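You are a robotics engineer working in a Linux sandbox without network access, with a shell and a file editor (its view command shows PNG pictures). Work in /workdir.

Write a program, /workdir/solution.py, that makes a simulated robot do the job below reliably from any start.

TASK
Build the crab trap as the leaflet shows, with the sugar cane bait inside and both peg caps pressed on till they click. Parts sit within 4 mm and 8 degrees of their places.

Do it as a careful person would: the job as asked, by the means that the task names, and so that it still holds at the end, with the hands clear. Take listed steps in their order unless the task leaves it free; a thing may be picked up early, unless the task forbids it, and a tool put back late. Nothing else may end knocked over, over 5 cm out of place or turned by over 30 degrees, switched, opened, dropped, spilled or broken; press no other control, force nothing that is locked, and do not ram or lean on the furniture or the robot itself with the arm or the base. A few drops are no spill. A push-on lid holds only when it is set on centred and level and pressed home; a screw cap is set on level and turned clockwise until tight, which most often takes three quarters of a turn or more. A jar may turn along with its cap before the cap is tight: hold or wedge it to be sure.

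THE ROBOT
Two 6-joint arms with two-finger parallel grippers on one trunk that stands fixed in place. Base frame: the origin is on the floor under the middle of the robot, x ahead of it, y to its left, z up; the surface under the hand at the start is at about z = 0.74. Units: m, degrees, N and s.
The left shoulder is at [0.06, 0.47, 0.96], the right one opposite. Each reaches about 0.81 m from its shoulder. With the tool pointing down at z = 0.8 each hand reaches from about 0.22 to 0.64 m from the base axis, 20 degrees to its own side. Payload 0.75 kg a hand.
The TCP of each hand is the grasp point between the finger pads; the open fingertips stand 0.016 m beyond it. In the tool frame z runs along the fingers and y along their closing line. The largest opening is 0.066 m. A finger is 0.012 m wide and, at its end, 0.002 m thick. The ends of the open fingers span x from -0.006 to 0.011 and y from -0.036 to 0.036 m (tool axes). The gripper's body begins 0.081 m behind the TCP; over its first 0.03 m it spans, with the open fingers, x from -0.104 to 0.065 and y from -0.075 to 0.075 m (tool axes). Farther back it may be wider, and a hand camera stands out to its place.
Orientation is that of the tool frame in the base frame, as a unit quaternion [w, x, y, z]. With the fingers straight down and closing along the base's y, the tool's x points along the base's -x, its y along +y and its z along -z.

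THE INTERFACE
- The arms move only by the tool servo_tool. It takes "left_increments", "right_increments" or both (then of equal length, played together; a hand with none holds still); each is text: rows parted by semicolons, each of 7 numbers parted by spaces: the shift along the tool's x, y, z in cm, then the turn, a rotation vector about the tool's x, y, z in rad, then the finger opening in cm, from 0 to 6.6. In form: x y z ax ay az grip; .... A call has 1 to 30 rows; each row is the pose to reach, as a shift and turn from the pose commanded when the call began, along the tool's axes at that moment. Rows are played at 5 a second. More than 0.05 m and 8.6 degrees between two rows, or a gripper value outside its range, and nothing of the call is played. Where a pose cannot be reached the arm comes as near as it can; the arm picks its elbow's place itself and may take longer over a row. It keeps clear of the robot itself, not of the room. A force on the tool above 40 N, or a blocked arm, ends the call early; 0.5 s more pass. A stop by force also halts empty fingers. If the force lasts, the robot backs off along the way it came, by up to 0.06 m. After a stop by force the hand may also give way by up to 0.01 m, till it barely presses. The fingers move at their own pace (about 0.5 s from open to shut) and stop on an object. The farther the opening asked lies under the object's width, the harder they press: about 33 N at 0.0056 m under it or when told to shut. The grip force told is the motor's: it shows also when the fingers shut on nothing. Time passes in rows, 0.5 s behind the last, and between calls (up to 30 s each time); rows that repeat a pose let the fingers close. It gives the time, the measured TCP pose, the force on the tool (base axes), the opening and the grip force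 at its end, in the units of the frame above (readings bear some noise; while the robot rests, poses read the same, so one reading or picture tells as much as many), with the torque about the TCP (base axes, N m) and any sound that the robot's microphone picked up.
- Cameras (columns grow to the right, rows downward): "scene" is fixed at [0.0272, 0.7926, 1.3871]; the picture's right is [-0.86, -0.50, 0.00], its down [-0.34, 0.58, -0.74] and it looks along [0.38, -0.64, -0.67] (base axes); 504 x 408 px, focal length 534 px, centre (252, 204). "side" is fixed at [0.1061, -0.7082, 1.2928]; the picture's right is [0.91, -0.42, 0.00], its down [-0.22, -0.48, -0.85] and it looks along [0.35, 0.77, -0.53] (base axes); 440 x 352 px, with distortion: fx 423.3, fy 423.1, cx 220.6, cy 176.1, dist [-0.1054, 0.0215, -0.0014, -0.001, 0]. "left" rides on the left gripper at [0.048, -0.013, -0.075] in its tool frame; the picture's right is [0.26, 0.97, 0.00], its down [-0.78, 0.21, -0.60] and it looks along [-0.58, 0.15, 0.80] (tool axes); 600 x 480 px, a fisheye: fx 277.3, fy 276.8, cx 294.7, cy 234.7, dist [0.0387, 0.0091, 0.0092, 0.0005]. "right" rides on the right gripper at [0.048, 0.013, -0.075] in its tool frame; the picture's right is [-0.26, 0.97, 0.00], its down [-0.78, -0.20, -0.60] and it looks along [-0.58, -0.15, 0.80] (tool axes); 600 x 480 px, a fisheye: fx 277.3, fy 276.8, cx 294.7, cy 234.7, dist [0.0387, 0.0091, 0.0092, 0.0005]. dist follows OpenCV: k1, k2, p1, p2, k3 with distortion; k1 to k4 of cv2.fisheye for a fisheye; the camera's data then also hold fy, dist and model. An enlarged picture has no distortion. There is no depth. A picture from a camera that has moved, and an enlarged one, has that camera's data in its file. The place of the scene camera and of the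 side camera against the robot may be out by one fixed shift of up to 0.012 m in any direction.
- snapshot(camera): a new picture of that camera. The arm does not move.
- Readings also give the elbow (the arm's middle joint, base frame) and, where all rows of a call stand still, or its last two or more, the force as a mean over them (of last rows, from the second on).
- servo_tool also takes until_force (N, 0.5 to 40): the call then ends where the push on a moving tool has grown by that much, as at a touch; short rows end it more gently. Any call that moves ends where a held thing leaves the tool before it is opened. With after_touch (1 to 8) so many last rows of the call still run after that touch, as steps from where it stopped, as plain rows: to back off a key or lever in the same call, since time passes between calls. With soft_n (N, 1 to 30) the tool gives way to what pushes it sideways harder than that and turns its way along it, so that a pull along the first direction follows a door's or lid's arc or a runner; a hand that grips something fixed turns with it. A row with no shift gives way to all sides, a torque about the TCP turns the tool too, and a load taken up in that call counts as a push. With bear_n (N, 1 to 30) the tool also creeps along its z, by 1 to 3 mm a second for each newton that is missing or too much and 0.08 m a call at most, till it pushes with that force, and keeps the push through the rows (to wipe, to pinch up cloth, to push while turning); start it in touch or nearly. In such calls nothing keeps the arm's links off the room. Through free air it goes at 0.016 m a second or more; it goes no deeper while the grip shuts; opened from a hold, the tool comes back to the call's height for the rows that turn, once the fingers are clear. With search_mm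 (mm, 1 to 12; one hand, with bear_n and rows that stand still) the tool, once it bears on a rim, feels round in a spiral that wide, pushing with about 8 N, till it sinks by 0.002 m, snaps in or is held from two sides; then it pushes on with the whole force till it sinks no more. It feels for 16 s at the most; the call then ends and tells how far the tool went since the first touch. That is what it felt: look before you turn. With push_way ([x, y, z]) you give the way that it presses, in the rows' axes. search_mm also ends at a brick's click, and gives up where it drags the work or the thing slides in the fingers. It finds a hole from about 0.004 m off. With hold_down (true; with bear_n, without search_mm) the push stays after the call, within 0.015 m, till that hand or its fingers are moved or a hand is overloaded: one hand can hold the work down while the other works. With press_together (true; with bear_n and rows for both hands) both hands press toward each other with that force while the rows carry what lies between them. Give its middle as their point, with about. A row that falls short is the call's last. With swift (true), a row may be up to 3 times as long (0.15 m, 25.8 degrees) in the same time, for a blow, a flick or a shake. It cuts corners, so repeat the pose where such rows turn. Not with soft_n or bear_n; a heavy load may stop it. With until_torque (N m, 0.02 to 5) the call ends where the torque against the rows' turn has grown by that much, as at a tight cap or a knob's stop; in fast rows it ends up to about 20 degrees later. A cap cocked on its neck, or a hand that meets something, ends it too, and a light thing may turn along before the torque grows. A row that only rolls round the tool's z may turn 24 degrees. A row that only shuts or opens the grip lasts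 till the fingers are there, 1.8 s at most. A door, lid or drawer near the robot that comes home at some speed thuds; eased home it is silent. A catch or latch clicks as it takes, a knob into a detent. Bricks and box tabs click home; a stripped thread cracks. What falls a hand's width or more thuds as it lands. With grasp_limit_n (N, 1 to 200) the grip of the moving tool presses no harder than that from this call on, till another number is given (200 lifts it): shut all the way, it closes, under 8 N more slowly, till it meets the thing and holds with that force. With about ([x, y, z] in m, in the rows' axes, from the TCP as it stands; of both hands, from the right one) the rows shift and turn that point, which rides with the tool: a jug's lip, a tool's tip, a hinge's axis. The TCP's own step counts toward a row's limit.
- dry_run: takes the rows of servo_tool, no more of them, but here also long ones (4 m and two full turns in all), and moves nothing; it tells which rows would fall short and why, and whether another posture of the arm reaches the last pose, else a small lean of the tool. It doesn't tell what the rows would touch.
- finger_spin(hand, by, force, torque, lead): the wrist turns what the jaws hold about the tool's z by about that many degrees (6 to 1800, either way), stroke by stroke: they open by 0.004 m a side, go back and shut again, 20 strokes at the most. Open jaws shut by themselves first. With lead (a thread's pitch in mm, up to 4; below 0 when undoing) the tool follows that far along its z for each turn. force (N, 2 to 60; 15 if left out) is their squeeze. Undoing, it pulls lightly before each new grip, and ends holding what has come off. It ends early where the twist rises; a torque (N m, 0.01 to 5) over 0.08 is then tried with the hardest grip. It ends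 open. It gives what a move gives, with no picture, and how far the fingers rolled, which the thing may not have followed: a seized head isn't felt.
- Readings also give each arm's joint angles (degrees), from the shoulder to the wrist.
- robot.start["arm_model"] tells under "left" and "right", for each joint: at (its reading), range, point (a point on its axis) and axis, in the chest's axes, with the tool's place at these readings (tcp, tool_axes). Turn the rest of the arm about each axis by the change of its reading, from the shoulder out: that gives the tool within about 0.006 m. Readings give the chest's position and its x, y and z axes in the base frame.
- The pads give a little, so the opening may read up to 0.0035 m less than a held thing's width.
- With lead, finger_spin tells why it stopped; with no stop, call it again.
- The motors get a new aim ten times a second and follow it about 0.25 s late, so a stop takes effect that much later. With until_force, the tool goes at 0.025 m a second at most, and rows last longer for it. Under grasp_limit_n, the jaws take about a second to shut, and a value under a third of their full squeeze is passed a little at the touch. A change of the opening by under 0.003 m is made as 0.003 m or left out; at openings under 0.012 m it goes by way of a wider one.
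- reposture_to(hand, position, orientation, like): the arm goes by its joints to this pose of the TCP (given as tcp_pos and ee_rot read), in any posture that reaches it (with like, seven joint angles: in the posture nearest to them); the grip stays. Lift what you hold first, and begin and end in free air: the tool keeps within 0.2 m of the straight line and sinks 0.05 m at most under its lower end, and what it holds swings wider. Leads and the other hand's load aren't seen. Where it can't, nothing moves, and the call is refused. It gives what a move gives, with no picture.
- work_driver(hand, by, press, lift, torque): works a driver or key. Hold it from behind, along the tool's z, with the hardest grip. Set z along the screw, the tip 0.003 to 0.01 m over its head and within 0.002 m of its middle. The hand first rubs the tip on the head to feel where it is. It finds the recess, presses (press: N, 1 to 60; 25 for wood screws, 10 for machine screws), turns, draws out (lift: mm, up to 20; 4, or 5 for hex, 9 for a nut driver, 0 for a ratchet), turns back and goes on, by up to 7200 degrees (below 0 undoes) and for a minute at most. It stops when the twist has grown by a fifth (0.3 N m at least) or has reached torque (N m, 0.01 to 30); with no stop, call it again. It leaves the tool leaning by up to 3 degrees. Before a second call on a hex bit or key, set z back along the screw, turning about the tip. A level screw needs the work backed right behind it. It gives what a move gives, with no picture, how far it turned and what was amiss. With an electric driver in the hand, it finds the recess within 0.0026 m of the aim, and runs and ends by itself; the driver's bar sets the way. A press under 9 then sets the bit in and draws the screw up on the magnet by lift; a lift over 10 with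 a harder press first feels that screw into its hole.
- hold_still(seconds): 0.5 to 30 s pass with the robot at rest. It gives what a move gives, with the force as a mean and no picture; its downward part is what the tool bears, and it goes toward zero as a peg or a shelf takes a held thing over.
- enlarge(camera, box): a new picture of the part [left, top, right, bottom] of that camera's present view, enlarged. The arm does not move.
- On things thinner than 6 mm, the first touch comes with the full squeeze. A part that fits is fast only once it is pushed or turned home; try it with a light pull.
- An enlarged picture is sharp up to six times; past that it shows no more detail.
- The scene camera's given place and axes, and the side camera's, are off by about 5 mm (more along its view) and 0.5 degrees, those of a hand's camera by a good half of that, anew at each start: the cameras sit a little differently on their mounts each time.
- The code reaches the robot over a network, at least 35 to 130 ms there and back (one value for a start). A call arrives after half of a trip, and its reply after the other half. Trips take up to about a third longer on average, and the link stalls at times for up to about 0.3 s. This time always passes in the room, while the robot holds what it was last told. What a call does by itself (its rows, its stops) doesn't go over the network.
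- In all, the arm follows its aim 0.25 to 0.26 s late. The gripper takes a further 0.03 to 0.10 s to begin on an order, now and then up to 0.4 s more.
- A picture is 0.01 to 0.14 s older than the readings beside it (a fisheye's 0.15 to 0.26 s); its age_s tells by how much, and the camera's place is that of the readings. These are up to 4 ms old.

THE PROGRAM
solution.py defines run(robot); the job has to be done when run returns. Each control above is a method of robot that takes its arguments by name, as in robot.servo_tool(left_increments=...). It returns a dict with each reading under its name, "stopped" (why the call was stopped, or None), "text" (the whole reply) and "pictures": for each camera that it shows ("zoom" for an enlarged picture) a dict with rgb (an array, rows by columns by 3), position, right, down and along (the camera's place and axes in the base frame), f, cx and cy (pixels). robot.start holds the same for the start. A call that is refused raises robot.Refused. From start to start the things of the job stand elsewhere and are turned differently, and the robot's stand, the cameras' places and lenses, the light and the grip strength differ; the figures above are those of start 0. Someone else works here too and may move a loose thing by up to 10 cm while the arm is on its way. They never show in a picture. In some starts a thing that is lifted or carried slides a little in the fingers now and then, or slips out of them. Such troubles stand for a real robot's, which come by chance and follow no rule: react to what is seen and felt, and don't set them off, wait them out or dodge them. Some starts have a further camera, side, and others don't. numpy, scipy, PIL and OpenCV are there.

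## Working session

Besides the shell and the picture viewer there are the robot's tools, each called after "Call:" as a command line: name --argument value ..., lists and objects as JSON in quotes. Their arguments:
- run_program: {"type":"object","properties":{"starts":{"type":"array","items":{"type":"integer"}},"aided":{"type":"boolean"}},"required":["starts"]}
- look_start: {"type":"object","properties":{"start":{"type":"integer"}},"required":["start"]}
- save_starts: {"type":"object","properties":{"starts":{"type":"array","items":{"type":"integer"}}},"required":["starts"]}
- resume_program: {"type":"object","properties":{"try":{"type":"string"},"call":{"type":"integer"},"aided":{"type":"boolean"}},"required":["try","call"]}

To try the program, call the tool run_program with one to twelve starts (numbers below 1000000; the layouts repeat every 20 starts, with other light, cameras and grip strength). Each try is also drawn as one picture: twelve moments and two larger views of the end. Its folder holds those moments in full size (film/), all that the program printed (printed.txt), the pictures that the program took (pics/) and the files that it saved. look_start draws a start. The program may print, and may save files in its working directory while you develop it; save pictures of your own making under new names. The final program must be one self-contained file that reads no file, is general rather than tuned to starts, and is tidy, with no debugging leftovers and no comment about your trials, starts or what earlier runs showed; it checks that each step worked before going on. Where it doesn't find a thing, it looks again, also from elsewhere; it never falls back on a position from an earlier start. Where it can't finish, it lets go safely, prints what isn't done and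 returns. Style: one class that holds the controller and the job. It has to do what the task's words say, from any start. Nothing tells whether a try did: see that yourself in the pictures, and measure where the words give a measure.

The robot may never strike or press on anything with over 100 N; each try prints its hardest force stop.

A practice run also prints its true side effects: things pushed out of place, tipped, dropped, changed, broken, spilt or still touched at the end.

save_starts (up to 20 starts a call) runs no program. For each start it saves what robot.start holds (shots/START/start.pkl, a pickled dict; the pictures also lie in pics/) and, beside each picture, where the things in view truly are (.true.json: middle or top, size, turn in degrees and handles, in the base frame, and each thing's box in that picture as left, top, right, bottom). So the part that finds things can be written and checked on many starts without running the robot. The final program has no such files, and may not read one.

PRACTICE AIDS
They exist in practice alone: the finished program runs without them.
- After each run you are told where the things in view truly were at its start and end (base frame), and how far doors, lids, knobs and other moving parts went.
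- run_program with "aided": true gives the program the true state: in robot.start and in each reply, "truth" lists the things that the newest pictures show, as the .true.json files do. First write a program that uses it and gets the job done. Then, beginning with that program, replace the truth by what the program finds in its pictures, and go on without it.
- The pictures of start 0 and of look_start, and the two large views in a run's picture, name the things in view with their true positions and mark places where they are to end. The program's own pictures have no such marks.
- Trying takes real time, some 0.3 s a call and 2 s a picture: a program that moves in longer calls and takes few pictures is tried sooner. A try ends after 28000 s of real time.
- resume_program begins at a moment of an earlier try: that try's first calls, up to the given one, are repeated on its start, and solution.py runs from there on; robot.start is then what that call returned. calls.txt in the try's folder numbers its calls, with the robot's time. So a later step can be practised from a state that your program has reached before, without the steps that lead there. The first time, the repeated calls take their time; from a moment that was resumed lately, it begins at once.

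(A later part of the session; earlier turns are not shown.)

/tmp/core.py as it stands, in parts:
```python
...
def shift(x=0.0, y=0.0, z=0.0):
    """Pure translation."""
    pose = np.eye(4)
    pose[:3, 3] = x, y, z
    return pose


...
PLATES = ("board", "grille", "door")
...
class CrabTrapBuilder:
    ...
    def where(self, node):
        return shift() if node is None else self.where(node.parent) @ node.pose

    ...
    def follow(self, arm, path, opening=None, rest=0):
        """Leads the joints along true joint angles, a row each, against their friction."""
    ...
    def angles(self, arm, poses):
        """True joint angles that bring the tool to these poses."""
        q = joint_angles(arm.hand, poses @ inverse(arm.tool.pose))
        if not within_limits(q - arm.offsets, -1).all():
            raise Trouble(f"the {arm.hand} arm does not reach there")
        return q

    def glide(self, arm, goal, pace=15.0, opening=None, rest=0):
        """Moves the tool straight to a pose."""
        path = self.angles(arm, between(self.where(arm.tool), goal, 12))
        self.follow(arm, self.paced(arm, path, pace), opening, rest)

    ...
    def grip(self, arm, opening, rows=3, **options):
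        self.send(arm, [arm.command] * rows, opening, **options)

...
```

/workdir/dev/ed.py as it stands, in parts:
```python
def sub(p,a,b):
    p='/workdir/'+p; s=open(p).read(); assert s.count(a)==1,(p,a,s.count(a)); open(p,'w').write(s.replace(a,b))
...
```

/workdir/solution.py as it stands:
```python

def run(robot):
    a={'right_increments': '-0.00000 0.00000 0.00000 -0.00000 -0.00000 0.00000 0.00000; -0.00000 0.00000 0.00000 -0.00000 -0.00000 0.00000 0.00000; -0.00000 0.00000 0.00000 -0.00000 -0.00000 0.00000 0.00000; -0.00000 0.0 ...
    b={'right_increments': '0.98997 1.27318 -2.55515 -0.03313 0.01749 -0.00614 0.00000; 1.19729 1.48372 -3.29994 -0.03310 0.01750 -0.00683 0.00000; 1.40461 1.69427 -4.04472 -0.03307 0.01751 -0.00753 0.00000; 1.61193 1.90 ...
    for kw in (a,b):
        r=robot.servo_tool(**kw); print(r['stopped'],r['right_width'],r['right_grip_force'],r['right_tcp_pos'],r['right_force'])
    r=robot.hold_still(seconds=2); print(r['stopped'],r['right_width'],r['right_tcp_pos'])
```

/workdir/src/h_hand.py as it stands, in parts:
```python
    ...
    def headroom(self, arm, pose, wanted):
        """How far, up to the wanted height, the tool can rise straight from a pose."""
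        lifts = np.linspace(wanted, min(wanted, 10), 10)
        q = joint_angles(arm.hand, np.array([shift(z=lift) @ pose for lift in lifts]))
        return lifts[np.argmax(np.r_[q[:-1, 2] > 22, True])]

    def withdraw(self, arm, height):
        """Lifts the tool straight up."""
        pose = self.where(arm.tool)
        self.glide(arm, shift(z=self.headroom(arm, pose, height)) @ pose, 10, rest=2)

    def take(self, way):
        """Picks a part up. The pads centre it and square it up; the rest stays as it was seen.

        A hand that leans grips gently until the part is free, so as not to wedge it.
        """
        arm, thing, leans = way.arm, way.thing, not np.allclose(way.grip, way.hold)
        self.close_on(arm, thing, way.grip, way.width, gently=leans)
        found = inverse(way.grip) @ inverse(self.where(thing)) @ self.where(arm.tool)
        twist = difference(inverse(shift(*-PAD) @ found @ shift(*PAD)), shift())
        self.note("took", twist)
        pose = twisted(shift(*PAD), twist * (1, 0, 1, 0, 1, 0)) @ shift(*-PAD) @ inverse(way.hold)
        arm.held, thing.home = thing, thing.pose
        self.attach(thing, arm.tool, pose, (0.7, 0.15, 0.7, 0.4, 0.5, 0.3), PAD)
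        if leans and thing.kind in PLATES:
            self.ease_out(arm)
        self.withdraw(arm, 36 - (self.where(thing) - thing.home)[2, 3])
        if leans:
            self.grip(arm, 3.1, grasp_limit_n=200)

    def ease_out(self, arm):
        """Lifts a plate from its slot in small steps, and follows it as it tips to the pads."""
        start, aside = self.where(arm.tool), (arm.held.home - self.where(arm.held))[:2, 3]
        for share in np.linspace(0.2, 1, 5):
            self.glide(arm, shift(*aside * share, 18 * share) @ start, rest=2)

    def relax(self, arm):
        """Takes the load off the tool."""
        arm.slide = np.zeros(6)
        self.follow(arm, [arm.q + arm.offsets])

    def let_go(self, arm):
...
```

```bash
cd /workdir; cp /tmp/final_039.py solution.py; cat src/e_motion.py
```

```text
    # ---- Moving ----

    @staticmethod
    def commanded(arm, q):
        """The pose to command for these true joint angles, given the joints' sag and friction."""
        frames = joint_frames(arm.hand, q)
        elbow, hand = (apply(inverse(frames[0]), point)[0]
                       for point in (frames[2][:3, 3], apply(frames[5], (0, 0, 80))))
        sag = np.array([0, 0.00195 * hand + 0.0012 * elbow, 0.00195 * (hand - elbow), 0, 0, 0])
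        friction = (0.29, 0.22, 0.2, 0.14, 0.15, 0.3) + 0.42 * abs(sag)
        aims = q - arm.offsets - sag + friction * arm.slide
        return tool_pose(arm.hand, np.clip(aims, *(JOINT_RANGE + (0.5, -0.5)).T))

    def anchor(self, arm):
        """Holds the tool where it is, in free air, by a command whose pose is known."""
        if not arm.anchored:
            arm.command = self.commanded(arm, arm.q + arm.offsets)
            rotation = np.roll(Rotation.from_matrix(arm.command[:3, :3]).as_quat(), 1)
            try:
                self.read(self.robot.reposture_to(
                    hand=arm.hand, position=(arm.command[:3, 3] / 1000).tolist(),
                    orientation=rotation.tolist()))
                arm.anchored = True
            except self.robot.Refused:
                arm.command = tool_pose(arm.hand, arm.q)

    def send(self, arm, commands, opening=None, **options):
        """Plays commanded poses, a row each if they are near enough; tells why not, if not."""
        arm.opening = arm.opening if opening is None else float(np.clip(opening, 0, 66))
        poses = [arm.command]
        for goal in commands:
            step = difference(goal, poses[-1])
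            parts = int(max(length(step[:3]) / 48, length(step[3:]) / 0.146)) + 1
            poses += list(between(poses[-1], goal, parts + 1)[1:])
        for first in range(1, len(poses), 30):
            batch = np.array(poses[first:first + 30])
            rows = [(*difference(step, shift()) * (0.1, 0.1, 0.1, 1, 1, 1), arm.opening / 10)
                    for step in inverse(arm.command) @ batch]
            text = "; ".join(" ".join(f"{value:.5f}" for value in row) for row in rows)
            reply = self.robot.servo_tool(**{arm.hand + "_increments": text}, **options)
            self.read(reply)
            arm.command = batch[-1]
            if reply["stopped"]:
                arm.command, arm.anchored = tool_pose(arm.hand, arm.q), False
                return reply["stopped"]
            for key in reply:
                if "out of reach" in key:
                    arm.command, arm.anchored = self.commanded(arm, arm.q + arm.offsets), False
                    return reply[key]
        return None

    def follow(self, arm, path, opening=None, rest=0):
        """Leads the joints along true joint angles, a row each, against their friction."""
        commands, last = [], arm.q + arm.offsets
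        for q in path:
            push = np.clip((q - last) / 0.12, -1, 1)
            arm.slide, last = push + (1 - abs(push)) * 0.7 * arm.slide, q
            commands.append(self.commanded(arm, q))
        if stopped := self.send(arm, commands + commands[-1:] * rest, opening):
            raise self.setback(arm, f"the {arm.hand} arm was stopped: {stopped}")

    def setback(self, arm, message, lost=None):
        """A trouble with an arm's present pose, which plans will avoid from now on."""
        arm.setbacks.append(self.where(arm.tool))
        arm.anchored = False
        return Trouble(message, lost)

    @staticmethod
    def paced(arm, path, pace):
        """A dense joint path cut into rows of at most pace mm, the last ones shorter."""
        poses = tool_pose(arm.hand, path)
        turns = Rotation.from_matrix(poses[1:, :3, :3] @ np.swapaxes(poses[:-1, :3, :3], 1, 2))
        rows = np.maximum(length(np.diff(poses[:, :3, 3], axis=0)) / pace, turns.magnitude() / 0.13)
        rows = np.r_[0, np.cumsum(rows + 1e-9)]
        ease = min(1.0, rows[-1] / 3)
        marks = np.linspace(0, rows[-1] - ease, int(rows[-1] - ease) + 2)[1:]
        marks = np.r_[marks, rows[-1] - ease / 3, rows[-1]] if ease > 0.5 else np.r_[rows[-1]]
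        return np.stack([np.interp(marks, rows, angles) for angles in path.T], axis=1)

    def angles(self, arm, poses):
        """True joint angles that bring the tool to these poses."""
        q = joint_angles(arm.hand, poses @ inverse(arm.tool.pose))
        if not within_limits(q - arm.offsets, -1).all():
            raise Trouble(f"the {arm.hand} arm does not reach there")
        return q

    def glide(self, arm, goal, pace=15.0, opening=None, rest=0):
        """Moves the tool straight to a pose."""
        path = self.angles(arm, between(self.where(arm.tool), goal, 12))
        self.follow(arm, self.paced(arm, path, pace), opening, rest)

    def settle(self, arm, goal, across=1.5, height=2.0, tries=4):
        """Corrects the tool's place until it is near enough to a pose."""
        for _ in range(tries):
            error = difference(goal, self.where(arm.tool))
            if length(error[:2]) < across and abs(error[2]) < height:
                return
            self.follow(arm, [self.angles(arm, goal)])
        if length(difference(goal, self.where(arm.tool))[:3]) > 3:
            arm.anchored = False

    def grip(self, arm, opening, rows=3, **options):
        self.send(arm, [arm.command] * rows, opening, **options)

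    def surroundings(self):
        """The robot's stand, the table and what else must be kept off."""
        found = [(shift(), np.vstack([ROBOT_BOXES, TABLE_BOX]))]
        for tray in self.all("tray"):
            found.append((tray.pose, np.array(NEIGHBOURS)))
            for (y0, z0), (y1, z1), x0, x1 in LEAFLETS:
                slope = turn("x", np.degrees(np.arctan2(z1 - z0, y1 - y0)))
                found.append((tray.pose @ shift(0, y0, z0) @ slope,
                              np.array([(x0, x1, 0, np.hypot(y1 - y0, z1 - z0), -3, 3)])))
        return found

    def solids(self, things):
        return [(self.where(thing), thing.shape.bounds) for thing in things]

    def obstacles(self, *without):
        return self.surroundings() + self.solids(t for t in self.things if t not in without)

    @staticmethod
    def limbs(arm, q):
        """An arm at these joint angles as obstacles."""
        frames = joint_frames(arm.hand, q)
        return [(frames[1], LINK_BOX), (frames[2], LINK_BOX), (frames[6], arm.tool.shape.boxes)]

    @staticmethod
    def room(arm, poses, balls, obstacles):
        """The gaps between a hand at these poses and the obstacles or the robot's own guard."""
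        read = tool_pose(arm.hand, joint_angles(arm.hand, poses) - arm.offsets)
        return np.minimum(clearance(poses, balls, obstacles),
                          clearance(read, balls, [(shift(), ROBOT_BOXES)]) - ROBOT_GUARD)

    @staticmethod
    def raised(arm, pose, height, back):
        """Joint angles with the tool at this height, drawn back at least so far to the shoulder."""
        inward = unit((SHOULDERS[arm.hand] - pose[:3, 3]) * (1, 1, 0))
        lifted = [shift(*inward[:2] * pull, max(0, height - pose[2, 3])) @ pose
                  for pull in range(back, 200, 10)]
        q = joint_angles(arm.hand, np.array(lifted))
        return np.clip(q[np.argmax(q[:, 2] > 24)], *(JOINT_RANGE + (6, -6)).T + arm.offsets)

    @staticmethod
    def balls(arm, opening=0):
        """The hand and its load as balls in tool axes."""
        balls = hand_balls(max(arm.width, opening))
        if arm.held:
            load = arm.held.shape.balls
            balls = np.vstack([balls, np.c_[apply(arm.held.pose, load[:, :3]), load[:, 3]]])
        return balls

    def free_way(self, arm, goal, balls):
        """Joint angles at the corners of a way to a pose that keeps the balls off everything."""
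        start, first, last = self.where(arm.tool), arm.q + arm.offsets, self.angles(arm, goal)
        other = self.other(arm)
        obstacles = self.obstacles(arm.held) + self.limbs(other, other.q + other.offsets)
        ends = clearance(np.array([start, goal]), balls, obstacles)

        def shortfall(bends):
            count = 48 // (len(bends) - 1)
            path = np.vstack([np.linspace(a, b, count) for a, b in zip(bends, bends[1:])])
            poses = tool_pose(arm.hand, path)
            gone = np.r_[0, np.cumsum(length(np.diff(poses[:, :3, 3], axis=0)))]
            wanted = np.minimum(*(np.minimum(28, gap + 0.2 * np.maximum(way - 25, 0))
                                  for gap, way in zip(ends, (gone, gone[-1] - gone))))
            return np.maximum(wanted - clearance(poses, balls, obstacles), 0)

        options = [np.array([first, last])]
        for out, back, lift in itertools.product((0, 70), (0, 70), range(40, 241, 40)):
            height = min(start[2, 3], goal[2, 3]) + lift
            options.append(np.array([first, self.raised(arm, start, height, out),
                                     self.raised(arm, goal, height, back), last]))
        best, least = None, np.full(1, np.inf)
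        for attempt in range(500):
            if attempt < len(options):
                bends = options[attempt]
            else:
                bends = np.linspace(first, last, 4) if len(best) == 2 else best.copy()
                bends = bends if len(bends) == 5 else np.insert(bends, 2, bends[1:3].mean(0), 0)
                bends[self.random.integers(1, 4)] += self.random.normal(
                    0, self.random.choice((0.3, 1, 2)) * np.array((4, 4, 6, 6, 8, 10)))
                if not reachable(bends[1:-1] + (0, 0, 5, 0, 0, 0)).all():
                    continue
            lack = least if np.isnan(bends).any() else shortfall(bends)
            if length(lack) + lack.max() < length(least) + least.max():
                best, least = bends, lack
            if least.max() < 3:
                break
        self.note("travel", arm, attempt, least.max(), ends)
        if least.max() > 15:
            arm.setbacks.append(goal)
            raise Trouble(f"the {arm.hand} arm has no free way")
        return best

    def travel(self, arm, goal, opening=None, rest=2):
        """Takes the tool to a pose by a way that keeps it and its load off everything."""
        self.anchor(arm)
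        bends = self.free_way(arm, goal, self.balls(arm, opening or 0))
        legs = [self.paced(arm, np.linspace(a, b, 14), 34.0) for a, b in zip(bends, bends[1:])]
        self.follow(arm, np.vstack(legs), opening, rest)

    def make_way(self, arm):
        """Parks every arm but this one at its own side."""
        for other in self.arms:
            park = shift(*SHOULDERS[other.hand] + (230, 0, 120)) @ DOWN
            if other is not arm and length(difference(park, self.where(other.tool))[:3]) > 60:
                self.travel(other, park, rest=0)
```

```bash
cd /workdir; cat src/f_plan.py; grep -n "LEANS" -r src
```

```text
    # ---- Planning ----

    @staticmethod
    def grips(thing):
        """Ways to hold a thing: poses of the tool in its axes, to take it and once it is lifted.

        A lying part is taken with the camera facing its top.
        """
        kind = thing.kind
        spins = range(0, 360, 90 if kind == "frame" else 15 if kind in ROUND else 180)
        tilts = range(-45, 46, 15 if kind in ROUND else 5)
        x, y, z, spin, tilt, lean = np.array([
            (*place, *angles) for place in GRIPS[kind][1]
            for angles in itertools.product(spins, tilts, LEANS.get(kind, (0,)))], float).T
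        base, finger = turn("z", spin) @ DOWN, turn("y", tilt) @ shift(*-PAD)
        base[:, :3, 3] = np.c_[x, y, z]
        cost = ((tilt + 5) / 18) ** 2 + (lean / 5) ** 2
        if lies(thing.pose):
            cost[tilt > 0] = np.inf
        elif kind == "board":
            cost += ((tilt - x * np.cos(np.radians(spin)) - 58) / 35) ** 2
        elif kind != "frame":
            cost += (x / 20) ** 2 + 0.5 * (z != z[0])
        return SimpleNamespace(taking=base @ turn("x", lean) @ finger, holding=base @ finger,
                               tilt=tilt, cost=cost, width=GRIPS[kind][0], spins=ALIKE[kind])

    @staticmethod
    def slanted_grip(thing):
        """The grip by which a part is turned from lying to standing, or back."""
        return shift(*GRIPS[thing.kind][1][0]) @ DOWN @ turn("y", -45) @ shift(*-PAD)

    def laying_grips(self, thing):
        """Yields ways to hold a lying or upturned part, which serve only to lay it elsewhere."""
        shape = thing.shape
        if thing.pose[2, 2] < -0.5:
            poses = turn("z", ALIKE[thing.kind]) @ shape.reversed @ self.slanted_grip(thing)
            yield SimpleNamespace(taking=poses, holding=[poses[0]] * len(poses), cost=0.0,
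                                  width=shape.size[1])
            return
        for by_ends in range(1 + (thing.kind in ROUND)):
            spin, tilt = np.mgrid[90 * by_ends:360:180, -30:31:10].reshape(2, -1)
            poses = (inverse(shape.lying) @ shift(z=shape.size[0] / 2 + 1) @ turn("z", spin)
                     @ DOWN @ turn("y", tilt) @ shift(*-PAD))
            yield SimpleNamespace(taking=poses, holding=poses, cost=(tilt / 18) ** 2,
                                  width=shape.size[1 + by_ends])

    @staticmethod
    def strain(arm, poses, *lifts):
        """A cost for working at these poses and as much above them; infinite out of reach."""
        poses = np.array([shift(z=lift) @ poses for lift in lifts])
        q = joint_angles(arm.hand, poses)
        cost = (np.maximum(45 - q[..., 2], 0) / 14) ** 2 + (q[..., 5] / 150) ** 2
        for setback in arm.setbacks:
            cost += 3 * np.exp(-(((poses - setback) / (0.7, 0.7, 0.7, 60)) ** 2).sum((-1, -2)))
        return np.where(reachable(q) & within_limits(q - arm.offsets, 5), cost, np.inf).max(0)

    @staticmethod
    def crowding(gaps, least=1.0):
        """A cost for working with so little room."""
        return np.where(gaps > least, 3 * np.exp(-np.maximum(gaps, 0) / 6), np.inf)

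    def taking_costs(self, thing, grips, without=()):
        """For each arm, the cost of taking a thing by each grip where it now stands."""
        tools = self.where(thing) @ grips.taking
        balls, obstacles = hand_balls(grips.width + APPROACH), self.obstacles(thing, *without)
        costs = np.array([self.strain(arm, tools, 0, 28) + grips.cost for arm in self.arms])
        for arm, own in zip(self.arms, costs):
            some = np.isfinite(own)
            gaps = [self.room(arm, shift(z=lift) @ tools[some], balls, obstacles)
                    for lift in (0, 25)]
            gaps.append(clearance(tools[some], balls, self.solids([thing])) + 3)
            own[some] += self.crowding(np.min(gaps, axis=0))
        return costs

    def ways(self, thing, grips, seats, built, without=()):
        """Every way to take a loose part and to hold it at one of the seats, the cheapest first.

        A part that lies or is hard to take may first be stood somewhere better.
        """
        kind, found = thing.kind, []
        direct = self.taking_costs(thing, grips, without)
        relay = kind in SMALL + ("lever",) and thing.relays < 8
        if relay and lies(thing.pose):
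            direct[:], detour = np.inf, 9
        else:
            detour = 8 + direct.min() / 4 if relay else np.inf
        for arm, own in zip(self.arms, direct):
            costs = np.minimum(own, grips.cost + detour)
            order = np.argsort(costs)[:np.isfinite(costs).sum()]
            if len(grips.spins) > 2:
                order = order[np.unique(grips.tilt[order], return_index=True)[1]]
            for index, seat, spin in itertools.product(order[:120], seats, turn("z", grips.spins)):
                found.append(SimpleNamespace(
                    arm=arm, thing=thing, grip=grips.taking[index], hold=grips.holding[index],
                    width=grips.width, seat=seat @ spin, cost=costs[index],
                    relay=costs[index] < own[index]))
        if found:
            tools = np.array([way.seat @ way.hold for way in found])
            room = self.crowding(clearance(tools, hand_balls(grips.width + 8), built))
            for way, tool, extra in zip(found, tools, room):
                way.tool = tool
                way.cost += extra + 0.7 * (kind == "board" and tool[0, 0] < 0)
        return sorted((way for way in found if np.isfinite(way.cost)), key=lambda way: way.cost)

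    def fitting_costs(self, ways, lead, frames):
        """The whole cost of each way with the frame at each of these poses."""
        costs = np.full((len(frames), len(ways)), np.inf)
        for arm in self.arms:
            own = [i for i, way in enumerate(ways) if way.arm is arm]
            if own:
                tools = frames[:, None] @ np.array([ways[i].tool for i in own])
                costs[:, own] = self.strain(arm, tools, 0, lead) + [ways[i].cost for i in own]
        return costs

    def loose(self, kind):
        return [thing for thing in self.all(kind) if not thing.fitted]

    def free_seats(self, kind):
        taken = [thing.seat[:3, 3] for thing in self.all(kind) if thing.fitted]
        return [seat for seat in SEATS[kind]
                if all(length(seat[:3, 3] - place) > 5 for place in taken)]

    def built(self):
        """The trap as obstacles in the frame's axes."""
        frame, *parts = self.trap()
        return [(shift(), frame.shape.bounds)] + [(part.pose, part.shape.bounds) for part in parts]

    def best_way(self, kind):
        """The best way to fit a part with the frame where it is, or None."""
        frame, lead, best = self.all("frame")[0], GATES[kind][0].rim + 12, []
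        for thing in self.loose(kind):
            ways = self.ways(thing, self.grips(thing), self.free_seats(kind), self.built())
            costs = self.fitting_costs(ways, lead, frame.pose[None])[0]
            obstacles = self.obstacles(thing, *self.trap())
            for arm in self.arms:
                some = [i for i, way in enumerate(ways) if way.arm is arm and np.isfinite(costs[i])]
                if some:
                    tools = frame.pose @ np.array([ways[i].tool for i in some])
                    balls = hand_balls(ways[0].width + 8)
                    gaps = [self.room(arm, shift(z=lift) @ tools, balls, obstacles)
                            for lift in (0, lead / 2, lead + 10)]
                    costs[some] += self.crowding(np.min(gaps, axis=0), 4.0)
            if ways:
                best.append(ways[costs.argmin()])
                vars(best[-1]).update(cost=costs.min(), base=frame, gates=GATES[kind])
        return self.cheapest(best)

    @staticmethod
    def cheapest(ways):
        return min((way for way in ways if np.isfinite(way.cost)),
                   key=lambda way: way.cost, default=None)

    def free_spots(self, thing, stance, route):
        """Poses on the bench where a part has room, off the frame's route, and their costs."""
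        x, y, spin = np.array(list(itertools.product(
            range(*BENCH[:2], 15), range(BENCH[2] + OVERHANG + 35, BENCH[3], 15), SPOT_SPINS))).T
        spots = turn("z", spin)
        spots[:, :3, 3] = apply(level(self.all("tray")[0].pose, TABLE), np.c_[x, y, 0 * x])
        long, wide = abs(stance[:2, :3]) @ thing.shape.size / 2
        foot = np.linspace((-1, 0, 0), (1, 0, 0), 9) * (long - wide)
        gaps = self.bench_gaps(other for other in self.things if other is not thing)
        room = self.on_map(gaps, apply(spots, foot)).min(1) - wide
        if route is not None:
            room = np.minimum(room, self.frame_gap(route, spots[:, :3, 3]).min(0) - 25)
        costs = 6 * np.exp(-room / 20) + length(spots[:, :2, 3] - thing.pose[:2, 3]) / 150
        return spots[room > 12] @ stance, costs[room > 12]

    def way_to_spot(self, thing, grips, stance, route, wanted):
        """The best way to put a part on a free spot, or None.

        Where wanted names arms and a grip, the spot suits taking the part again by these.
        """
        spots, costs = self.free_spots(thing, stance, route)
        obstacles, balls, found = self.obstacles(thing), hand_balls(grips.width + 16), []

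        def handling(arm, grip, hand):
            tools = spots @ grip
            cost = self.strain(arm, tools, 0, 45)
            some = np.isfinite(cost + costs)
            cost[some] += self.crowding(self.room(arm, tools[some], hand, obstacles))
            return cost

        if wanted:
            roomy = np.vstack([hand_balls(50), BODY_BALLS + (0, 0, 0, 5)])
            later = np.min([handling(arm, wanted[1], roomy) for arm in wanted[0]], axis=0)
            if thing.kind in ROUND and not lies(stance):
                later = np.repeat(later.reshape(-1, len(SPOT_SPINS)).min(1), len(SPOT_SPINS))
            costs += np.minimum(later, 25)
        for arm, own in zip(self.arms, self.taking_costs(thing, grips)):
            for index in np.argsort(own)[:min(8, np.isfinite(own).sum(), len(spots))]:
                totals = own[index] + costs + handling(arm, grips.holding[index], balls)
                found.append(SimpleNamespace(
                    arm=arm, thing=thing, grip=grips.taking[index], hold=grips.holding[index],
                    width=grips.width, seat=spots[totals.argmin()], cost=totals.min(),
                    base=None, gates=[OPEN_GATE]))
        return self.cheapest(found)

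    def way_aside(self, thing, route=None, wanted=None):
        """The best way to stand a part on a free spot, else to lay it where it can be stood up."""
        way = self.way_to_spot(thing, self.grips(thing), shift(), route, wanted)
        if lies(thing.pose):
            wanted = (self.arms, self.slanted_grip(thing))
            for grips in self.laying_grips(thing):
                way = way or self.way_to_spot(thing, grips, thing.shape.lying, route, wanted)
        return way
src/a_head.py:252:LEANS = {**dict.fromkeys(("grille", "door"), range(-24, 25, 8)),
src/f_plan.py:14:            for angles in itertools.product(spins, tilts, LEANS.get(kind, (0,)))], float).T
```

```bash
cd /workdir; cat src/a_head.py; cat dev/mkres.py; cat dev/t_lean.py
```

```text
"""Builds the crab trap with two arms, guided by the hand cameras.

Lengths are in mm and angles in degrees unless said otherwise. Poses are 4x4
matrices. Every thing has a measured shape whose edges are fitted to the
pictures; one Kalman filter holds the things' poses together with the errors of
the arms' joints and camera mounts.
"""
import contextlib
import itertools
from types import SimpleNamespace

import cv2
import numpy as np
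from scipy.sparse import csr_matrix
from scipy.sparse.csgraph import dijkstra
from scipy.spatial.transform import Rotation

HANDS = ("left", "right")
TABLE = 740.0
DOWN = np.diag([-1.0, 1.0, -1.0, 1.0])


def shift(x=0.0, y=0.0, z=0.0):
    """Pure translation."""
    pose = np.eye(4)
    pose[:3, 3] = x, y, z
    return pose


def turn(axis, angle):
    """Rotation about the x, y or z axis; an array of angles gives an array of poses."""
    angle = np.radians(angle)
    i, j = {"x": (1, 2), "y": (2, 0), "z": (0, 1)}[axis]
    pose = np.tile(np.eye(4), np.shape(angle) + (1, 1))
    pose[..., i, i] = pose[..., j, j] = np.cos(angle)
    pose[..., j, i] = np.sin(angle)
    pose[..., i, j] = -np.sin(angle)
    return pose


def inverse(pose):
    return np.linalg.inv(pose)


def apply(pose, points):
    """Points carried by a pose, or by each of an array of poses."""
    points = np.asarray(points, float)
    if points.ndim == 1:
        return pose[..., :3, :3] @ points + pose[..., :3, 3]
    return points @ np.swapaxes(pose[..., :3, :3], -1, -2) + pose[..., None, :3, 3]


def twisted(pose, twist):
    """The pose shifted by twist[:3] and turned about its origin by twist[3:] (rad)."""
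    result = pose.copy()
    result[:3, :3] = Rotation.from_rotvec(twist[3:]).as_matrix() @ pose[:3, :3]
    result[:3, 3] += twist[:3]
    return result


def difference(goal, pose):
    """The twist that takes pose to goal."""
    rotation = Rotation.from_matrix(goal[:3, :3] @ pose[:3, :3].T)
    return np.r_[goal[:3, 3] - pose[:3, 3], rotation.as_rotvec()]


def heading(pose):
    return np.degrees(np.arctan2(pose[1, 0], pose[0, 0]))


def level(pose, height):
    """The pose stood upright at this height."""
    return shift(*pose[:2, 3], height) @ turn("z", heading(pose))


def lies(pose):
    return pose[..., 2, 2] < 0.5


def length(vectors):
    return np.linalg.norm(vectors, axis=-1)


def unit(vectors):
    return vectors / (length(vectors)[..., None] + 1e-12)


def both_sides(boxes):
    """The boxes and their mirror images in y."""
    return [box for x0, x1, y0, y1, z0, z1 in boxes
            for box in ((x0, x1, y0, y1, z0, z1), (x0, x1, -y1, -y0, z0, z1))]


def holed_bar(x0, x1, half_width, z0, z1, holes):
    """Boxes of a bar along x with square holes, each given as (x, half its width)."""
    boxes = []
    for x, half in holes:
        boxes.append((x0, x - half, -half_width, half_width, z0, z1))
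        boxes += both_sides([(x - half, x + half, half, half_width, z0, z1)])
        x0 = x + half
    return boxes + [(x0, x1, -half_width, half_width, z0, z1)]


def grooved_posts(end, top):
    """Boxes of the frame's two posts at its +x or -x end."""
    plan = ((107.7, 124.4, 42.6, 59.2), (100.5, 107.7, 51.9, 59.2),
            (117.1, 124.4, 35.4, 42.6), (100.5, 107.7, 35.4, 42.6))
    return both_sides([(*sorted((end * x0, end * x1)), y0, y1, 15, top)
                       for x0, x1, y0, y1 in plan])


# Shapes stand on z = 0. Boxes are (x0, x1, y0, y1, z0, z1), turned pieces are
# (x, y, profile of (radius, z)) and the rims of round holes (x, y, radius, z).
PEGS = ((-112.4, 47.2), (-112.4, -47.2))
SHAPES = {
    "frame": dict(
        paint="dark wood",
        boxes=[(-125, 125, -60, 60, 0, 15)] + grooved_posts(1, 132) + grooved_posts(-1, 91.2),
        turned=[(x, y, ((4, 91.2), (4, 112.8), (3.2, 114))) for x, y in PEGS]
        + [(-62, 0, ((2.3, 15), (2.3, 35)))]),
    "bait": dict(paint="cane", turned=[(0, 0, ((12, 0), (12, 40)))]),
    "board": dict(paint="wood", bevel=1.2, boxes=[(-106.5, 106.5, -4, 4, 0, 75)]),
    "grille": dict(
        paint="pale wood", bevel=0.6,
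        boxes=[(-30.7, 30.7, -4, 4, 0, 12.5), (-30.7, 30.7, -4, 4, 62.5, 75),
               (-41.5, -30.7, -4, 4, 0, 75), (30.7, 41.5, -4, 4, 0, 75)]),
    "roof": dict(
        paint="wood", trim="pale wood",
        boxes=[(-111.5, 111.5, -60, 60, 0, 9.6)]
        + holed_bar(-76.5, 98.6, 14, 9.6, 26, ((-48.5, 6.4), (13.5, 5.9))),
        holes=[(-99, y, 4.7, 9.6) for _, y in PEGS]),
    "cap": dict(
        paint="dark wood", turned=[(0, 0, ((10.4, 0), (10.4, 16.5), (7.5, 18.8), (0.5, 20)))]),
    "door": dict(
        paint="red", bevel=0.6,
        boxes=[(-41.5, 41.5, -4, 4, 0, 126), (-41.5, -7.3, -4, 4, 126, 140),
               (7.3, 41.5, -4, 4, 126, 140)]),
    "rest": dict(
        paint="blue",
        boxes=[(-5.4, 5.4, -5.4, 5.4, 0, 20), (-8.8, 8.8, -14, 14, 20, 45.3)]
        + both_sides([(-8.8, 8.8, 7.1, 14, 45.3, 63)])),
    "lever": dict(
        paint="green", bevel=0.3,
        boxes=[(-84, 104.5, -6, 6, 0, 12), (-47.3, -41.9, -11, 11, 0, 12),
               (-20.1, -14.7, -11, 11, 0, 12)],
        turned=[(-93, 0, ((11.4, 0), (11.4, 12)))],
        holes=[(-93, 0, 6.2, 12)]),
    "stick": dict(
        paint="white",
        turned=[(0, 0, ((4.6, 0), (4.6, 100))), (0, 0, ((11.1, 100), (11.1, 115.5), (8, 119)))]),
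    "tray": dict(
        paint="pale wood",
        boxes=[(-168, 82, -22, 78, 0, 8), (22, 32, 41, 73, 8, 18), (-108, -98, 41, 73, 8, 18)]
        + holed_bar(-68, 17, 14, 8, 32, ((-51.4, 6.2), (0, 5.3)))),
    "rack": dict(
        paint="pale wood", bevel=0.7,
        boxes=[(-115, 115, -85, 85, 0, 8), (-100, 100, 4.6, 14.7, 8, 25.5),
               (-100, 100, -14.7, -4.6, 8, 25.5)]
        + both_sides([(-100, 100, 47.3, 57.4, 8, 25.5), (-100, 100, 66.6, 76.7, 8, 25.5)])),
}
SHAPES["hand"] = dict(
    paint="white",
    boxes=[(-15, 15, -36, 36, -25, 16), (-27, 27, -60, 60, -72, -25), (-35, 68, -78, 78, -105, -72),
           (-114, -35, -31, 31, -145, -95), (-45, 35, -36, 36, -236, -105)])
SHAPES["stocked rack"] = dict(
    paint="pale wood", trim="wood", bevel=1.0,
    boxes=SHAPES["rack"]["boxes"][:1] + [(-106.5, 106.5, y - 4, y + 4, 8, 83) for y in (-62, 0)])
ROUND = ("bait", "cap", "stick")
SMALL = ("bait", "cap", "rest")
PLATES = ("board", "grille", "door")
STANDS = ("tray", "rack")
RACK_SLOTS = (-62, 0, 62)
# The turns about its own upright that leave a part looking the same.
ALIKE = {**dict.fromkeys(SHAPES, (0,)), **dict.fromkeys(PLATES + ("rest",), (0, 180)),
         **dict.fromkeys(ROUND, range(0, 360, 15))}

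# The leaflet's steps, and each part's seats in the frame.
STEPS = ("bait", "board", "board", "grille", "roof", "cap", "cap", "door", "rest", "lever", "stick")
KIT = ("tray", "frame", "roof", "rack", "board", "board", "door", "grille", "lever", "stick",
       "rest", "bait", "cap", "cap")
SEATS = {
    "bait": [shift(-62, 0, 15.5)],
    "board": [shift(0, y, 15) for _, y in PEGS],
    "grille": [shift(-112.4, 0, 15) @ turn("z", 90)],
    "roof": [shift(-13.4, 0, 91.2)],
    "cap": [shift(x, y, 100.8) for x, y in PEGS],
    "door": [shift(112.4, 0, 15) @ turn("z", 90)],
    "rest": [shift(0, 0, 97.2)],
    "lever": [shift(31, 0, 142.5)],
    "stick": [shift(-62, 0, 55)],
}


def new_gate(rim, sways, x=0.0, pivot=None, host=None):
    """A narrow place on a part's way in, in the frame or in a host that is fitted to it.

    The part meets it with its point at x, at the height rim above the seat. It is felt for by
    these sways, which turn the part about its point at pivot where that is already held.
    """
    return SimpleNamespace(rim=rim, sways=sways, x=x, pivot=pivot, host=host)


def zigzag(across, along):
    """Sways to and fro across a slot, which grow and spread out along it."""
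    swing = (-1) ** np.arange(16) * np.linspace(1, 1.5, 16)
    spread = np.repeat((0, 0, 0.5, -0.5, 1, -1, 0.7, -0.7), 2)
    return np.outer(swing, across) + np.outer(spread, along)


def star(radius):
    """Sways that pass near the middle from all sides."""
    angle = np.radians(np.arange(18) * 160)
    return np.c_[np.cos(angle), np.sin(angle)] * np.linspace(0.4, 1, 18)[:, None] * radius


GATES = {
    "bait": [new_gate(22, star(4))],
    "board": [new_gate(117, zigzag((0, 3), (0, 0)), 106.5),
              new_gate(76.2, zigzag((0, 3), (0, 0)), -106.5, pivot=106.5)],
    "grille": [new_gate(99, zigzag((0, 1), (0, 1))), new_gate(76.2, zigzag((3, 0), (0, 1.5)))],
    "roof": [new_gate(22.8, star(4.5), -99)],
    "cap": [new_gate(13.2, star(4))],
    "door": [new_gate(117, zigzag((3, 0), (0, 2)))],
    "rest": [new_gate(20, star(4), host="roof")],
    "lever": [new_gate(17.7, zigzag((0, 2), (1.5, 0)), -31, host="rest"),
              new_gate(12.5, zigzag((0, 2.5), (0, 0)), 81.4, pivot=-31)],
    "stick": [new_gate(99.5, star(0), host="lever"), new_gate(62.2, star(1.5), host="roof")],
}
# These parts have play in their seats, which adds up unless each is set to the middle of its own.
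CENTRED, MIDDLE = ("roof", "rest", "lever", "stick"), new_gate(0, ())
# The gates on a part's way back to where it stood: into the rack, the tray's hole or onto a top.
OPEN_GATE = new_gate(5, ())
HOME_GATES = {"stick": new_gate(24, star(2)),
              **dict.fromkeys(PLATES, new_gate(17.5, zigzag((0, 3), (0, 0))))}
# Shifts along the frame on the way in, as (heights, shifts): they keep a part's end off the posts.
DETOURS = {"board": ((60, 70, 99, 108), (0, 1.5, 1.5, -2.5)), "roof": ((32, 40), (0, -4))}

# How a part is gripped: its width between the pads and the places (x, y, z) of the grip.
GRIPS = {
    "frame": (24, [(x, y, z) for x, z in ((112.4, 116), (-112.4, 75)) for _, y in PEGS]),
    "bait": (24, [(0, 0, 30)]),
    "board": (8, [(x, 0, 58) for x in (-62, -45, -25, 0, 25, 45, 62)]),
    "grille": (8, [(x, 0, 65) for x in (-30, -15, 0, 15, 30)]),
    "roof": (28, [(0, 0, 20.5)]),
    "cap": (21, [(0, 0, 12.5)]),
    "door": (8, [(x, 0, z) for x in (-25, 0, 25) for z in (114, 100)]),
    "rest": (28, [(0, 0, 46)]),
    "lever": (12, [(8, 0, 11), (8, 0, 12.5), (25, 0, 11), (25, 0, 12.5), (45, 0, 14)]),
    "stick": (22, [(0, 0, 110)]),
}
# Where there is no other way, the hand may lean over a pad to take a part.
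LEANS = {**dict.fromkeys(("grille", "door"), range(-24, 25, 8)),
         **dict.fromkeys(("rest", "lever"), range(-20, 21, 4))}
APPROACH = 19  # The fingers open this much wider than what they are to take.
PAD = np.array([3.0, 0.0, 8.0])
CAMERA = np.array([48.0, 0.0, -75.0])

# The hand as balls (x, y, z, radius) in tool axes; a finger's y counts from its pad.
FINGER_BALLS = np.array([
    (0.5, 2, 13, 3), (6, 2, 13, 3), (-2, 5, 2, 5), (7, 5, 2, 5), (-4, 9, -12, 8), (7, 9, -12, 8),
    (-9, 13, -30, 10), (9, 13, -30, 10), (-17, 16, -50, 11), (0, 16, -50, 11), (17, 16, -50, 11),
    (-12, 16, -68, 10), (10, 16, -68, 10)])
BODY_BALLS = np.array(
    [(x, y, -88, 16) for x in (-18, 10) for y in (-62, -31, 0, 31, 62)]
    + [(x, y, z, r) for x, z, r in ((55, -84, 13), (-94, -116, 20), (-72, -124, 20))
       for y in (-11, 11)]
    + [(35, 0, -90, 12), (-8, 0, -125, 36), (-5, 0, -165, 34), (0, 0, -200, 36)])

# What to keep off, in the tray's axes: the leaflets on their stands at the back of the bench,
# each a slab from (y, z) to (y, z) between two x, and the neighbours' work at both ends.
LEAFLETS = (((243, 0), (435, 265), -190, 230), ((245, 265), (437, 0), 234, 660),
            ((260, 0), (295, 195), 277, 610), ((245, 265), (437, 0), -620, -194),
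            ((260, 0), (295, 195), -570, -230))
NEIGHBOURS = ((-700, -240, -12, 205, 0, 36), (-700, -310, -35, 250, 0, 70),
              (760, 1200, -100, 400, 0, 250), (234, 660, 243, 440, 0, 4))
OVERHANG = 25
BENCH = (-350, 690, -105 - OVERHANG, 243)
MAP_CELL = 2.0
SPOT_SPINS = range(0, 360, 30)
# Looks at the bench, as (x, y, distance, tilt) in the tray's axes. Until the tray is seen they
# are aimed at the bench in front of the left arm.
LOOKOUTS = ((-30, 60, 440, 15), (230, 60, 440, 15), (490, 130, 400, 15), (-150, 0, 380, 0),
            (100, 0, 380, 0), (350, 0, 380, 0), (-130, 150, 340, 10), (120, 150, 340, 10),
            (350, 150, 340, 10), (560, 60, 360, 10), (280, 100, 400, 35), (0, 60, 400, 35))
FIRST_GLANCE = shift(320, 280, TABLE) @ turn("z", -90)
PLATFORM = SimpleNamespace(boxes=np.array([(-300, 172, -900, 900, 0, 833)]), cylinders=())
ROBOT_BOXES = np.vstack([PLATFORM.boxes, both_sides(
    [(0, 160, 432, 508, 0, 894), (0, 145, 405, 535, 0, 894), (0, 125, 405, 535, 0, 1000)])])
ROBOT_GUARD = 7  # The arms keep this far off these by themselves, going by their readings.
LINK_BOX = np.array([(-40, 75, -45, 45, -30, 330)])
TABLE_BOX = (172, 2000, -2000, 2000, 0, TABLE)

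JOINT_RANGE = np.array([(-175, 175), (-104, 70), (2, 178), (-175, 175), (-105, 126), (-175, 175)])
SHOULDERS = {"left": np.array([60.0, 470.0, 960.0]), "right": np.array([60.0, -470.0, 960.0])}
JOINT_STIFFNESS = np.array([300, 300, 300, 60, 60, 60])  # N m / rad
UPPER_ARM, FOREARM, WRIST_TO_TCP = (60.0, 0.0, 300.0), 300.0, 199.7


def joint_frames(hand, q):
    """Frames of the six joints and of the tool for joint angles q[..., 6]."""
    q = np.moveaxis(np.asarray(q, float), -1, 0)
    links = (shift(*SHOULDERS[hand]), shift(), shift(*UPPER_ARM),
             shift(z=FOREARM), shift(), shift())
    frames = [np.eye(4)]
    for link, axis, angle in zip(links, "zyyzyz", q):
        frames.append(frames[-1] @ link @ turn(axis, angle))
    return frames[1:] + [frames[-1] @ shift(z=WRIST_TO_TCP)]


def tool_pose(hand, q):
    return joint_frames(hand, q)[-1]


def jacobian(hand, q, point):
    """How a point on the tool shifts and turns with each joint."""
    frames = np.array(joint_frames(hand, q))
    axes = frames[range(6), :3, (2, 1, 1, 2, 1, 2)]
    return np.c_[np.cross(axes, point - frames[:6, :3, 3]), axes].T


def joint_angles(hand, pose):
    """Elbow-up joint angles for tool poses, NaN where there are none."""
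    x, y, z = np.moveaxis(apply(pose, (0, 0, -WRIST_TO_TCP)) - SHOULDERS[hand], -1, 0)
    upper, crank = np.hypot(UPPER_ARM[0], UPPER_ARM[2]), np.arctan2(UPPER_ARM[0], UPPER_ARM[2])
    cosine = (x * x + y * y + z * z - upper ** 2 - FOREARM ** 2) / (2 * upper * FOREARM)
    bend = np.arccos(np.where(abs(cosine) < 1, cosine, np.nan))
    lean = np.arctan2(np.hypot(x, y), z) - np.arctan2(FOREARM * np.sin(bend),
                                                      upper + FOREARM * np.cos(bend))
    waist, shoulder, elbow = np.degrees([np.arctan2(y, x), lean - crank, bend + crank])
    wrist = np.swapaxes(turn("z", waist) @ turn("y", shoulder + elbow), -1, -2) @ pose
    roll, pitch, spin = np.degrees([np.arctan2(wrist[..., 1, 2], wrist[..., 0, 2]),
                                    np.arccos(np.clip(wrist[..., 2, 2], -1, 1)),
                                    np.arctan2(wrist[..., 2, 1], -wrist[..., 2, 0])])
    return np.stack([waist, shoulder, elbow, roll, pitch, spin], -1)


def within_limits(q, margin):
    return ((q > JOINT_RANGE[:, 0] + margin) & (q < JOINT_RANGE[:, 1] - margin)).all(-1)


def reachable(q):
    """Whether joint angles keep clear of the limits, a straight elbow and a straight wrist."""
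    return within_limits(q, 8) & (q[..., 2] > 27) & (q[..., 4] > 15) & (abs(q[..., 3]) < 80)


"""mkres.py frozen.pkl 'code' : solution.py that goes on from a frozen state (resume at that call)."""
import sys,glob,base64,zlib
src=''.join(open(f).read() for f in sorted(glob.glob('/workdir/src/[a-x]_*.py')))+open('/workdir/dev/harness.py').read()
blob=base64.b64encode(zlib.compress(open(sys.argv[1],'rb').read(),9)).decode()
n=int(sys.argv[1][-8:-4])
src+=f'''
def run(robot):
    import sys,types,base64,zlib
    m=sys.modules.setdefault('core',types.ModuleType('core')); m.Node=Node
    d,kw=pickle.loads(zlib.decompress(base64.b64decode({blob!r})))
    b=Dev.__new__(Dev); vars(b).update(d); b.robot=Spy(robot); b.robot.n={n}; b.reply=robot.start; b.faults=(Trouble,robot.Refused,ValueError)
    for k,v in dict(lag=4.0).items(): vars(b).setdefault(k,v)
    try: exec({sys.argv[2]!r})
    except Exception: traceback.print_exc(file=sys.stdout)
    pickle.dump([None]*{n}+b.robot.log,open('calls.pkl','wb')); pickle.dump(b.dumps,open('looks.pkl','wb')); print('\\n'*2500)
'''
open('/workdir/solution.py','w').write(src); print(len(src))
import glob,pickle,re,os,numpy as np,collections
stat=collections.Counter()
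for f in sorted(glob.glob('runs/0[2-9][0-9]_*/calls.pkl')):
    d=os.path.dirname(f)
    if int(d[5:8])<26: continue
    try: L=pickle.load(open(f,'rb'))
    except Exception: continue
    ways={int(m[1]):m[2] for m in re.finditer(r'\[(\d+)\] (?:WAY|ASIDE) (\w+)',open(d+'/printed.txt').read())}
    tooks=[int(m[1]) for m in re.finditer(r'\[(\d+)\] took',open(d+'/printed.txt').read())]
    for n in tooks:
        if n>=len(L): continue
        name,kw,out=L[n-1]; g=kw.get('grasp_limit_n'); hand='left' if 'left_increments' in kw else 'right'
        kind=ways[max(k for k in ways if k<=n)] if any(k<=n for k in ways) else '?'
        nxt=L[n][2]; lost='left the tool' in (nxt.get('stopped') or '')
        later=[i for i in range(n+1,min(n+8,len(L))) if 'left the tool' in (L[i][2].get('stopped') or '')]
        stat[kind,g,'lost' if lost else 'later' if later else 'ok']+=1
        if g==8 or lost or later: print(d[5:],n,kind,g,'w %.1f -> %.1f'%(out[hand+'_width']*1e3,nxt[hand+'_width']*1e3),'dz %.0f'%((nxt[hand+'_tcp_pos'][2]-out[hand+'_tcp_pos'][2])*1e3),(nxt.get('stopped') or '')[:18],'LATER' if later else '')
print(sorted(stat.items(),key=str))
```

```bash
cd /workdir; python3 - <<'E'
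import sys; sys.path.insert(0,'dev')
from ed import sub
sub('src/h_hand.py','''        if leans and thing.kind in PLATES:
            self.ease_out(arm)
        self.withdraw(arm, 36 - (self.where(thing) - thing.home)[2, 3])
        if leans:
            self.grip(arm, 3.1, grasp_limit_n=200)

    def ease_out(self, arm):
        """Lifts a plate from its slot in small steps, and follows it as it tips to the pads."""
        start, aside = self.where(arm.tool), (arm.held.home - self.where(arm.held))[:2, 3]
        for share in np.linspace(0.2, 1, 5):
            self.glide(arm, shift(*aside * share, 18 * share) @ start, rest=2)
''','''        if leans:
            self.ease_out(arm, 36)
            self.grip(arm, 3.1, grasp_limit_n=200)
        else:
            self.withdraw(arm, 36)

    def ease_out(self, arm, height):
        """Lifts a gently held part in small steps, between which the jaws can follow it."""
        start = self.where(arm.tool)
        for lift in np.arange(4, self.headroom(arm, start, height + 28), 4):
            self.follow(arm, [self.angles(arm, shift(z=lift) @ start)], rest=1)
            if (self.where(arm.tool) - start)[2, 3] > height - 4:
                return
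''')
E
cat dev/load.py; python3 dev/t_lean.py | grep " 8 " | tail -40
```

```text
import sys,types,glob
sys.path.insert(0,'/workdir/dev')
import numpy as np, cv2, pickle, json, time
np.set_printoptions(suppress=True,linewidth=180,precision=2)
src=''.join(open(f).read() for f in sorted(glob.glob('/workdir/src/[a-y]_*.py')))
open('/tmp/core.py','w').write(src); sys.path.insert(0,'/tmp')
from core import *
import core
from truth import layout,tpose,KIND
from mont import mont
def pic(f):
    d=json.load(open(f[:-4]+'.json')); d={k:np.array(v) if isinstance(v,list) else v for k,v in d.items()}; d['rgb']=cv2.imread(f)[...,::-1].copy(); return d
def start(s): return pickle.load(open(f'/workdir/shots/{s}/start.pkl','rb'))
def draw(b,view,z=1):
    im=cv2.resize(np.clip(view.image*1.2,0,255).astype(np.uint8)[...,::-1],None,fx=z,fy=z,interpolation=cv2.INTER_CUBIC)
    for t in b.things:
        P=b.outline(view,[t],b.where(t))[0]
        for u in project(view,apply(inverse(b.where(view.arm.camera)),P)): cv2.circle(im,tuple((((u+.5)*z-.5)*16).astype(int)),int(9*z**.5),(255,255,0),-1,cv2.LINE_AA,4)
    return im
def thaw(f):
    d,kw=pickle.load(open(f,'rb')); b=CrabTrapBuilder.__new__(CrabTrapBuilder); vars(b).update(d); vars(b).setdefault('jumps',0); b.faults=(Trouble,ValueError); return b,kw
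031_start108 578 rest 8 w 27.9 -> 27.9 dz 35  
032_start108 247 grille 8 w 7.6 -> 7.3 dz 35  
032_start124 373 rest 8 w 28.3 -> 28.3 dz 36  
032_start126 283 grille 8 w 7.7 -> 7.3 dz 35  
032_start127 395 rest 8 w 28.2 -> 27.8 dz 34  
032_start129 372 rest 8 w 27.8 -> 27.8 dz 35  
032_start135 197 grille 8 w 10.8 -> 7.0 dz 35  
032_start135 402 door 8 w 8.0 -> 7.2 dz 33  
033_start113 357 rest 8 w 28.1 -> 28.1 dz 35  
033_start126 388 grille 8 w 7.3 -> 7.0 dz 36  
033_start135 343 grille 8 w 11.8 -> 7.6 dz 35  
033_start135 503 door 8 w 8.8 -> 7.2 dz 33  
033_start143 525 lever 8 w 12.2 -> 11.2 dz 35  
033_start144 382 rest 8 w 27.7 -> 27.7 dz 36  
033_start148 469 grille 8 w 7.4 -> 7.1 dz 35  
036_start161 58 bait 8 w 23.0 -> 23.0 dz 36  
037_start146 207 grille 8 w 8.3 -> 7.4 dz 35  
037_start146 412 rest 8 w 27.8 -> 27.8 dz 36  
037_start147 372 rest 8 w 27.8 -> 27.8 dz 35  
037_start148 209 grille 8 w 7.4 -> 7.1 dz 37  
037_start149 375 rest 8 w 28.0 -> 27.8 dz 36  
037_start153 404 rest 8 w 27.6 -> 27.6 dz 37  
037_start166 231 grille 8 w 8.0 -> 7.1 dz 36  
037_start168 213 grille 8 w 7.7 -> 7.3 dz 36  
037_start175 201 grille 8 w 10.7 -> 6.9 dz 37  
037_start175 357 door 8 w 8.0 -> 7.3 dz 33  
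038_start156 454 lever 8 w 12.0 -> 11.4 dz 37  
038_start162 237 grille 8 w 8.1 -> 7.3 dz 38  
038_start163 450 lever 8 w 11.7 -> 11.7 dz 35  
038_start164 364 rest 8 w 27.8 -> 27.8 dz 36  
038_start167 419 rest 8 w 27.7 -> 27.7 dz 36  
040_start150 323 door 8 w 8.1 -> 7.5 dz 36  
040_start150 367 rest 8 w 27.8 -> 27.8 dz 36  
040_start155 234 grille 8 w 11.0 -> 0.0 dz 37 stopped in row 6 ( 
040_start210 318 door 8 w 8.3 -> 7.4 dz 36  
040_start210 356 rest 8 w 27.7 -> 27.5 dz 36  
040_start227 363 rest 8 w 27.7 -> 27.7 dz 36  
040_start229 381 rest 8 w 27.6 -> 27.6 dz 35  
040_start240 324 door 8 w 9.0 -> 7.1 dz 34  
045_start155 233 grille 8 w 9.9 -> 8.4 dz 1  
```

```bash
cd /workdir; python3 dev/mkres.py runs/040_start155/step_0178.pkl "b.do_step()"; ls runs/040_start155/*.pkl runs/037_start175/step*.pkl runs/033_start135/step*.pkl
```

```text
440258
runs/033_start135/step_0015.pkl
runs/033_start135/step_0050.pkl
runs/033_start135/step_0152.pkl
runs/033_start135/step_0218.pkl
runs/033_start135/step_0286.pkl
runs/033_start135/step_0390.pkl
runs/033_start135/step_0397.pkl
runs/033_start135/step_0428.pkl
runs/033_start135/step_0461.pkl
runs/033_start135/step_0496.pkl
runs/033_start135/step_0538.pkl
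runs/033_start135/step_0579.pkl
runs/033_start135/step_0621.pkl
runs/037_start175/step_0017.pkl
runs/037_start175/step_0049.pkl
runs/037_start175/step_0126.pkl
runs/037_start175/step_0177.pkl
runs/037_start175/step_0251.pkl
runs/037_start175/step_0284.pkl
runs/037_start175/step_0321.pkl
runs/037_start175/step_0351.pkl
runs/037_start175/step_0387.pkl
runs/037_start175/step_0436.pkl
runs/037_start175/step_0477.pkl
runs/040_start155/calls.pkl
runs/040_start155/fits.pkl
runs/040_start155/looks.pkl
runs/040_start155/start.pkl
runs/040_start155/step_0015.pkl
runs/040_start155/step_0048.pkl
runs/040_start155/step_0125.pkl
runs/040_start155/step_0178.pkl
runs/040_start155/step_0240.pkl
runs/040_start155/step_0249.pkl
runs/040_start155/step_0258.pkl
runs/040_start155/step_0267.pkl
runs/040_start155/step_0276.pkl
runs/040_start155/step_0288.pkl
runs/040_start155/step_0295.pkl
runs/040_start155/trouble_0235.pkl
runs/040_start155/trouble_0244.pkl
runs/040_start155/trouble_0253.pkl
runs/040_start155/trouble_0262.pkl
runs/040_start155/trouble_0271.pkl
runs/040_start155/trouble_0283.pkl
runs/040_start155/trouble_0290.pkl
runs/040_start155/trouble_0301.pkl
```

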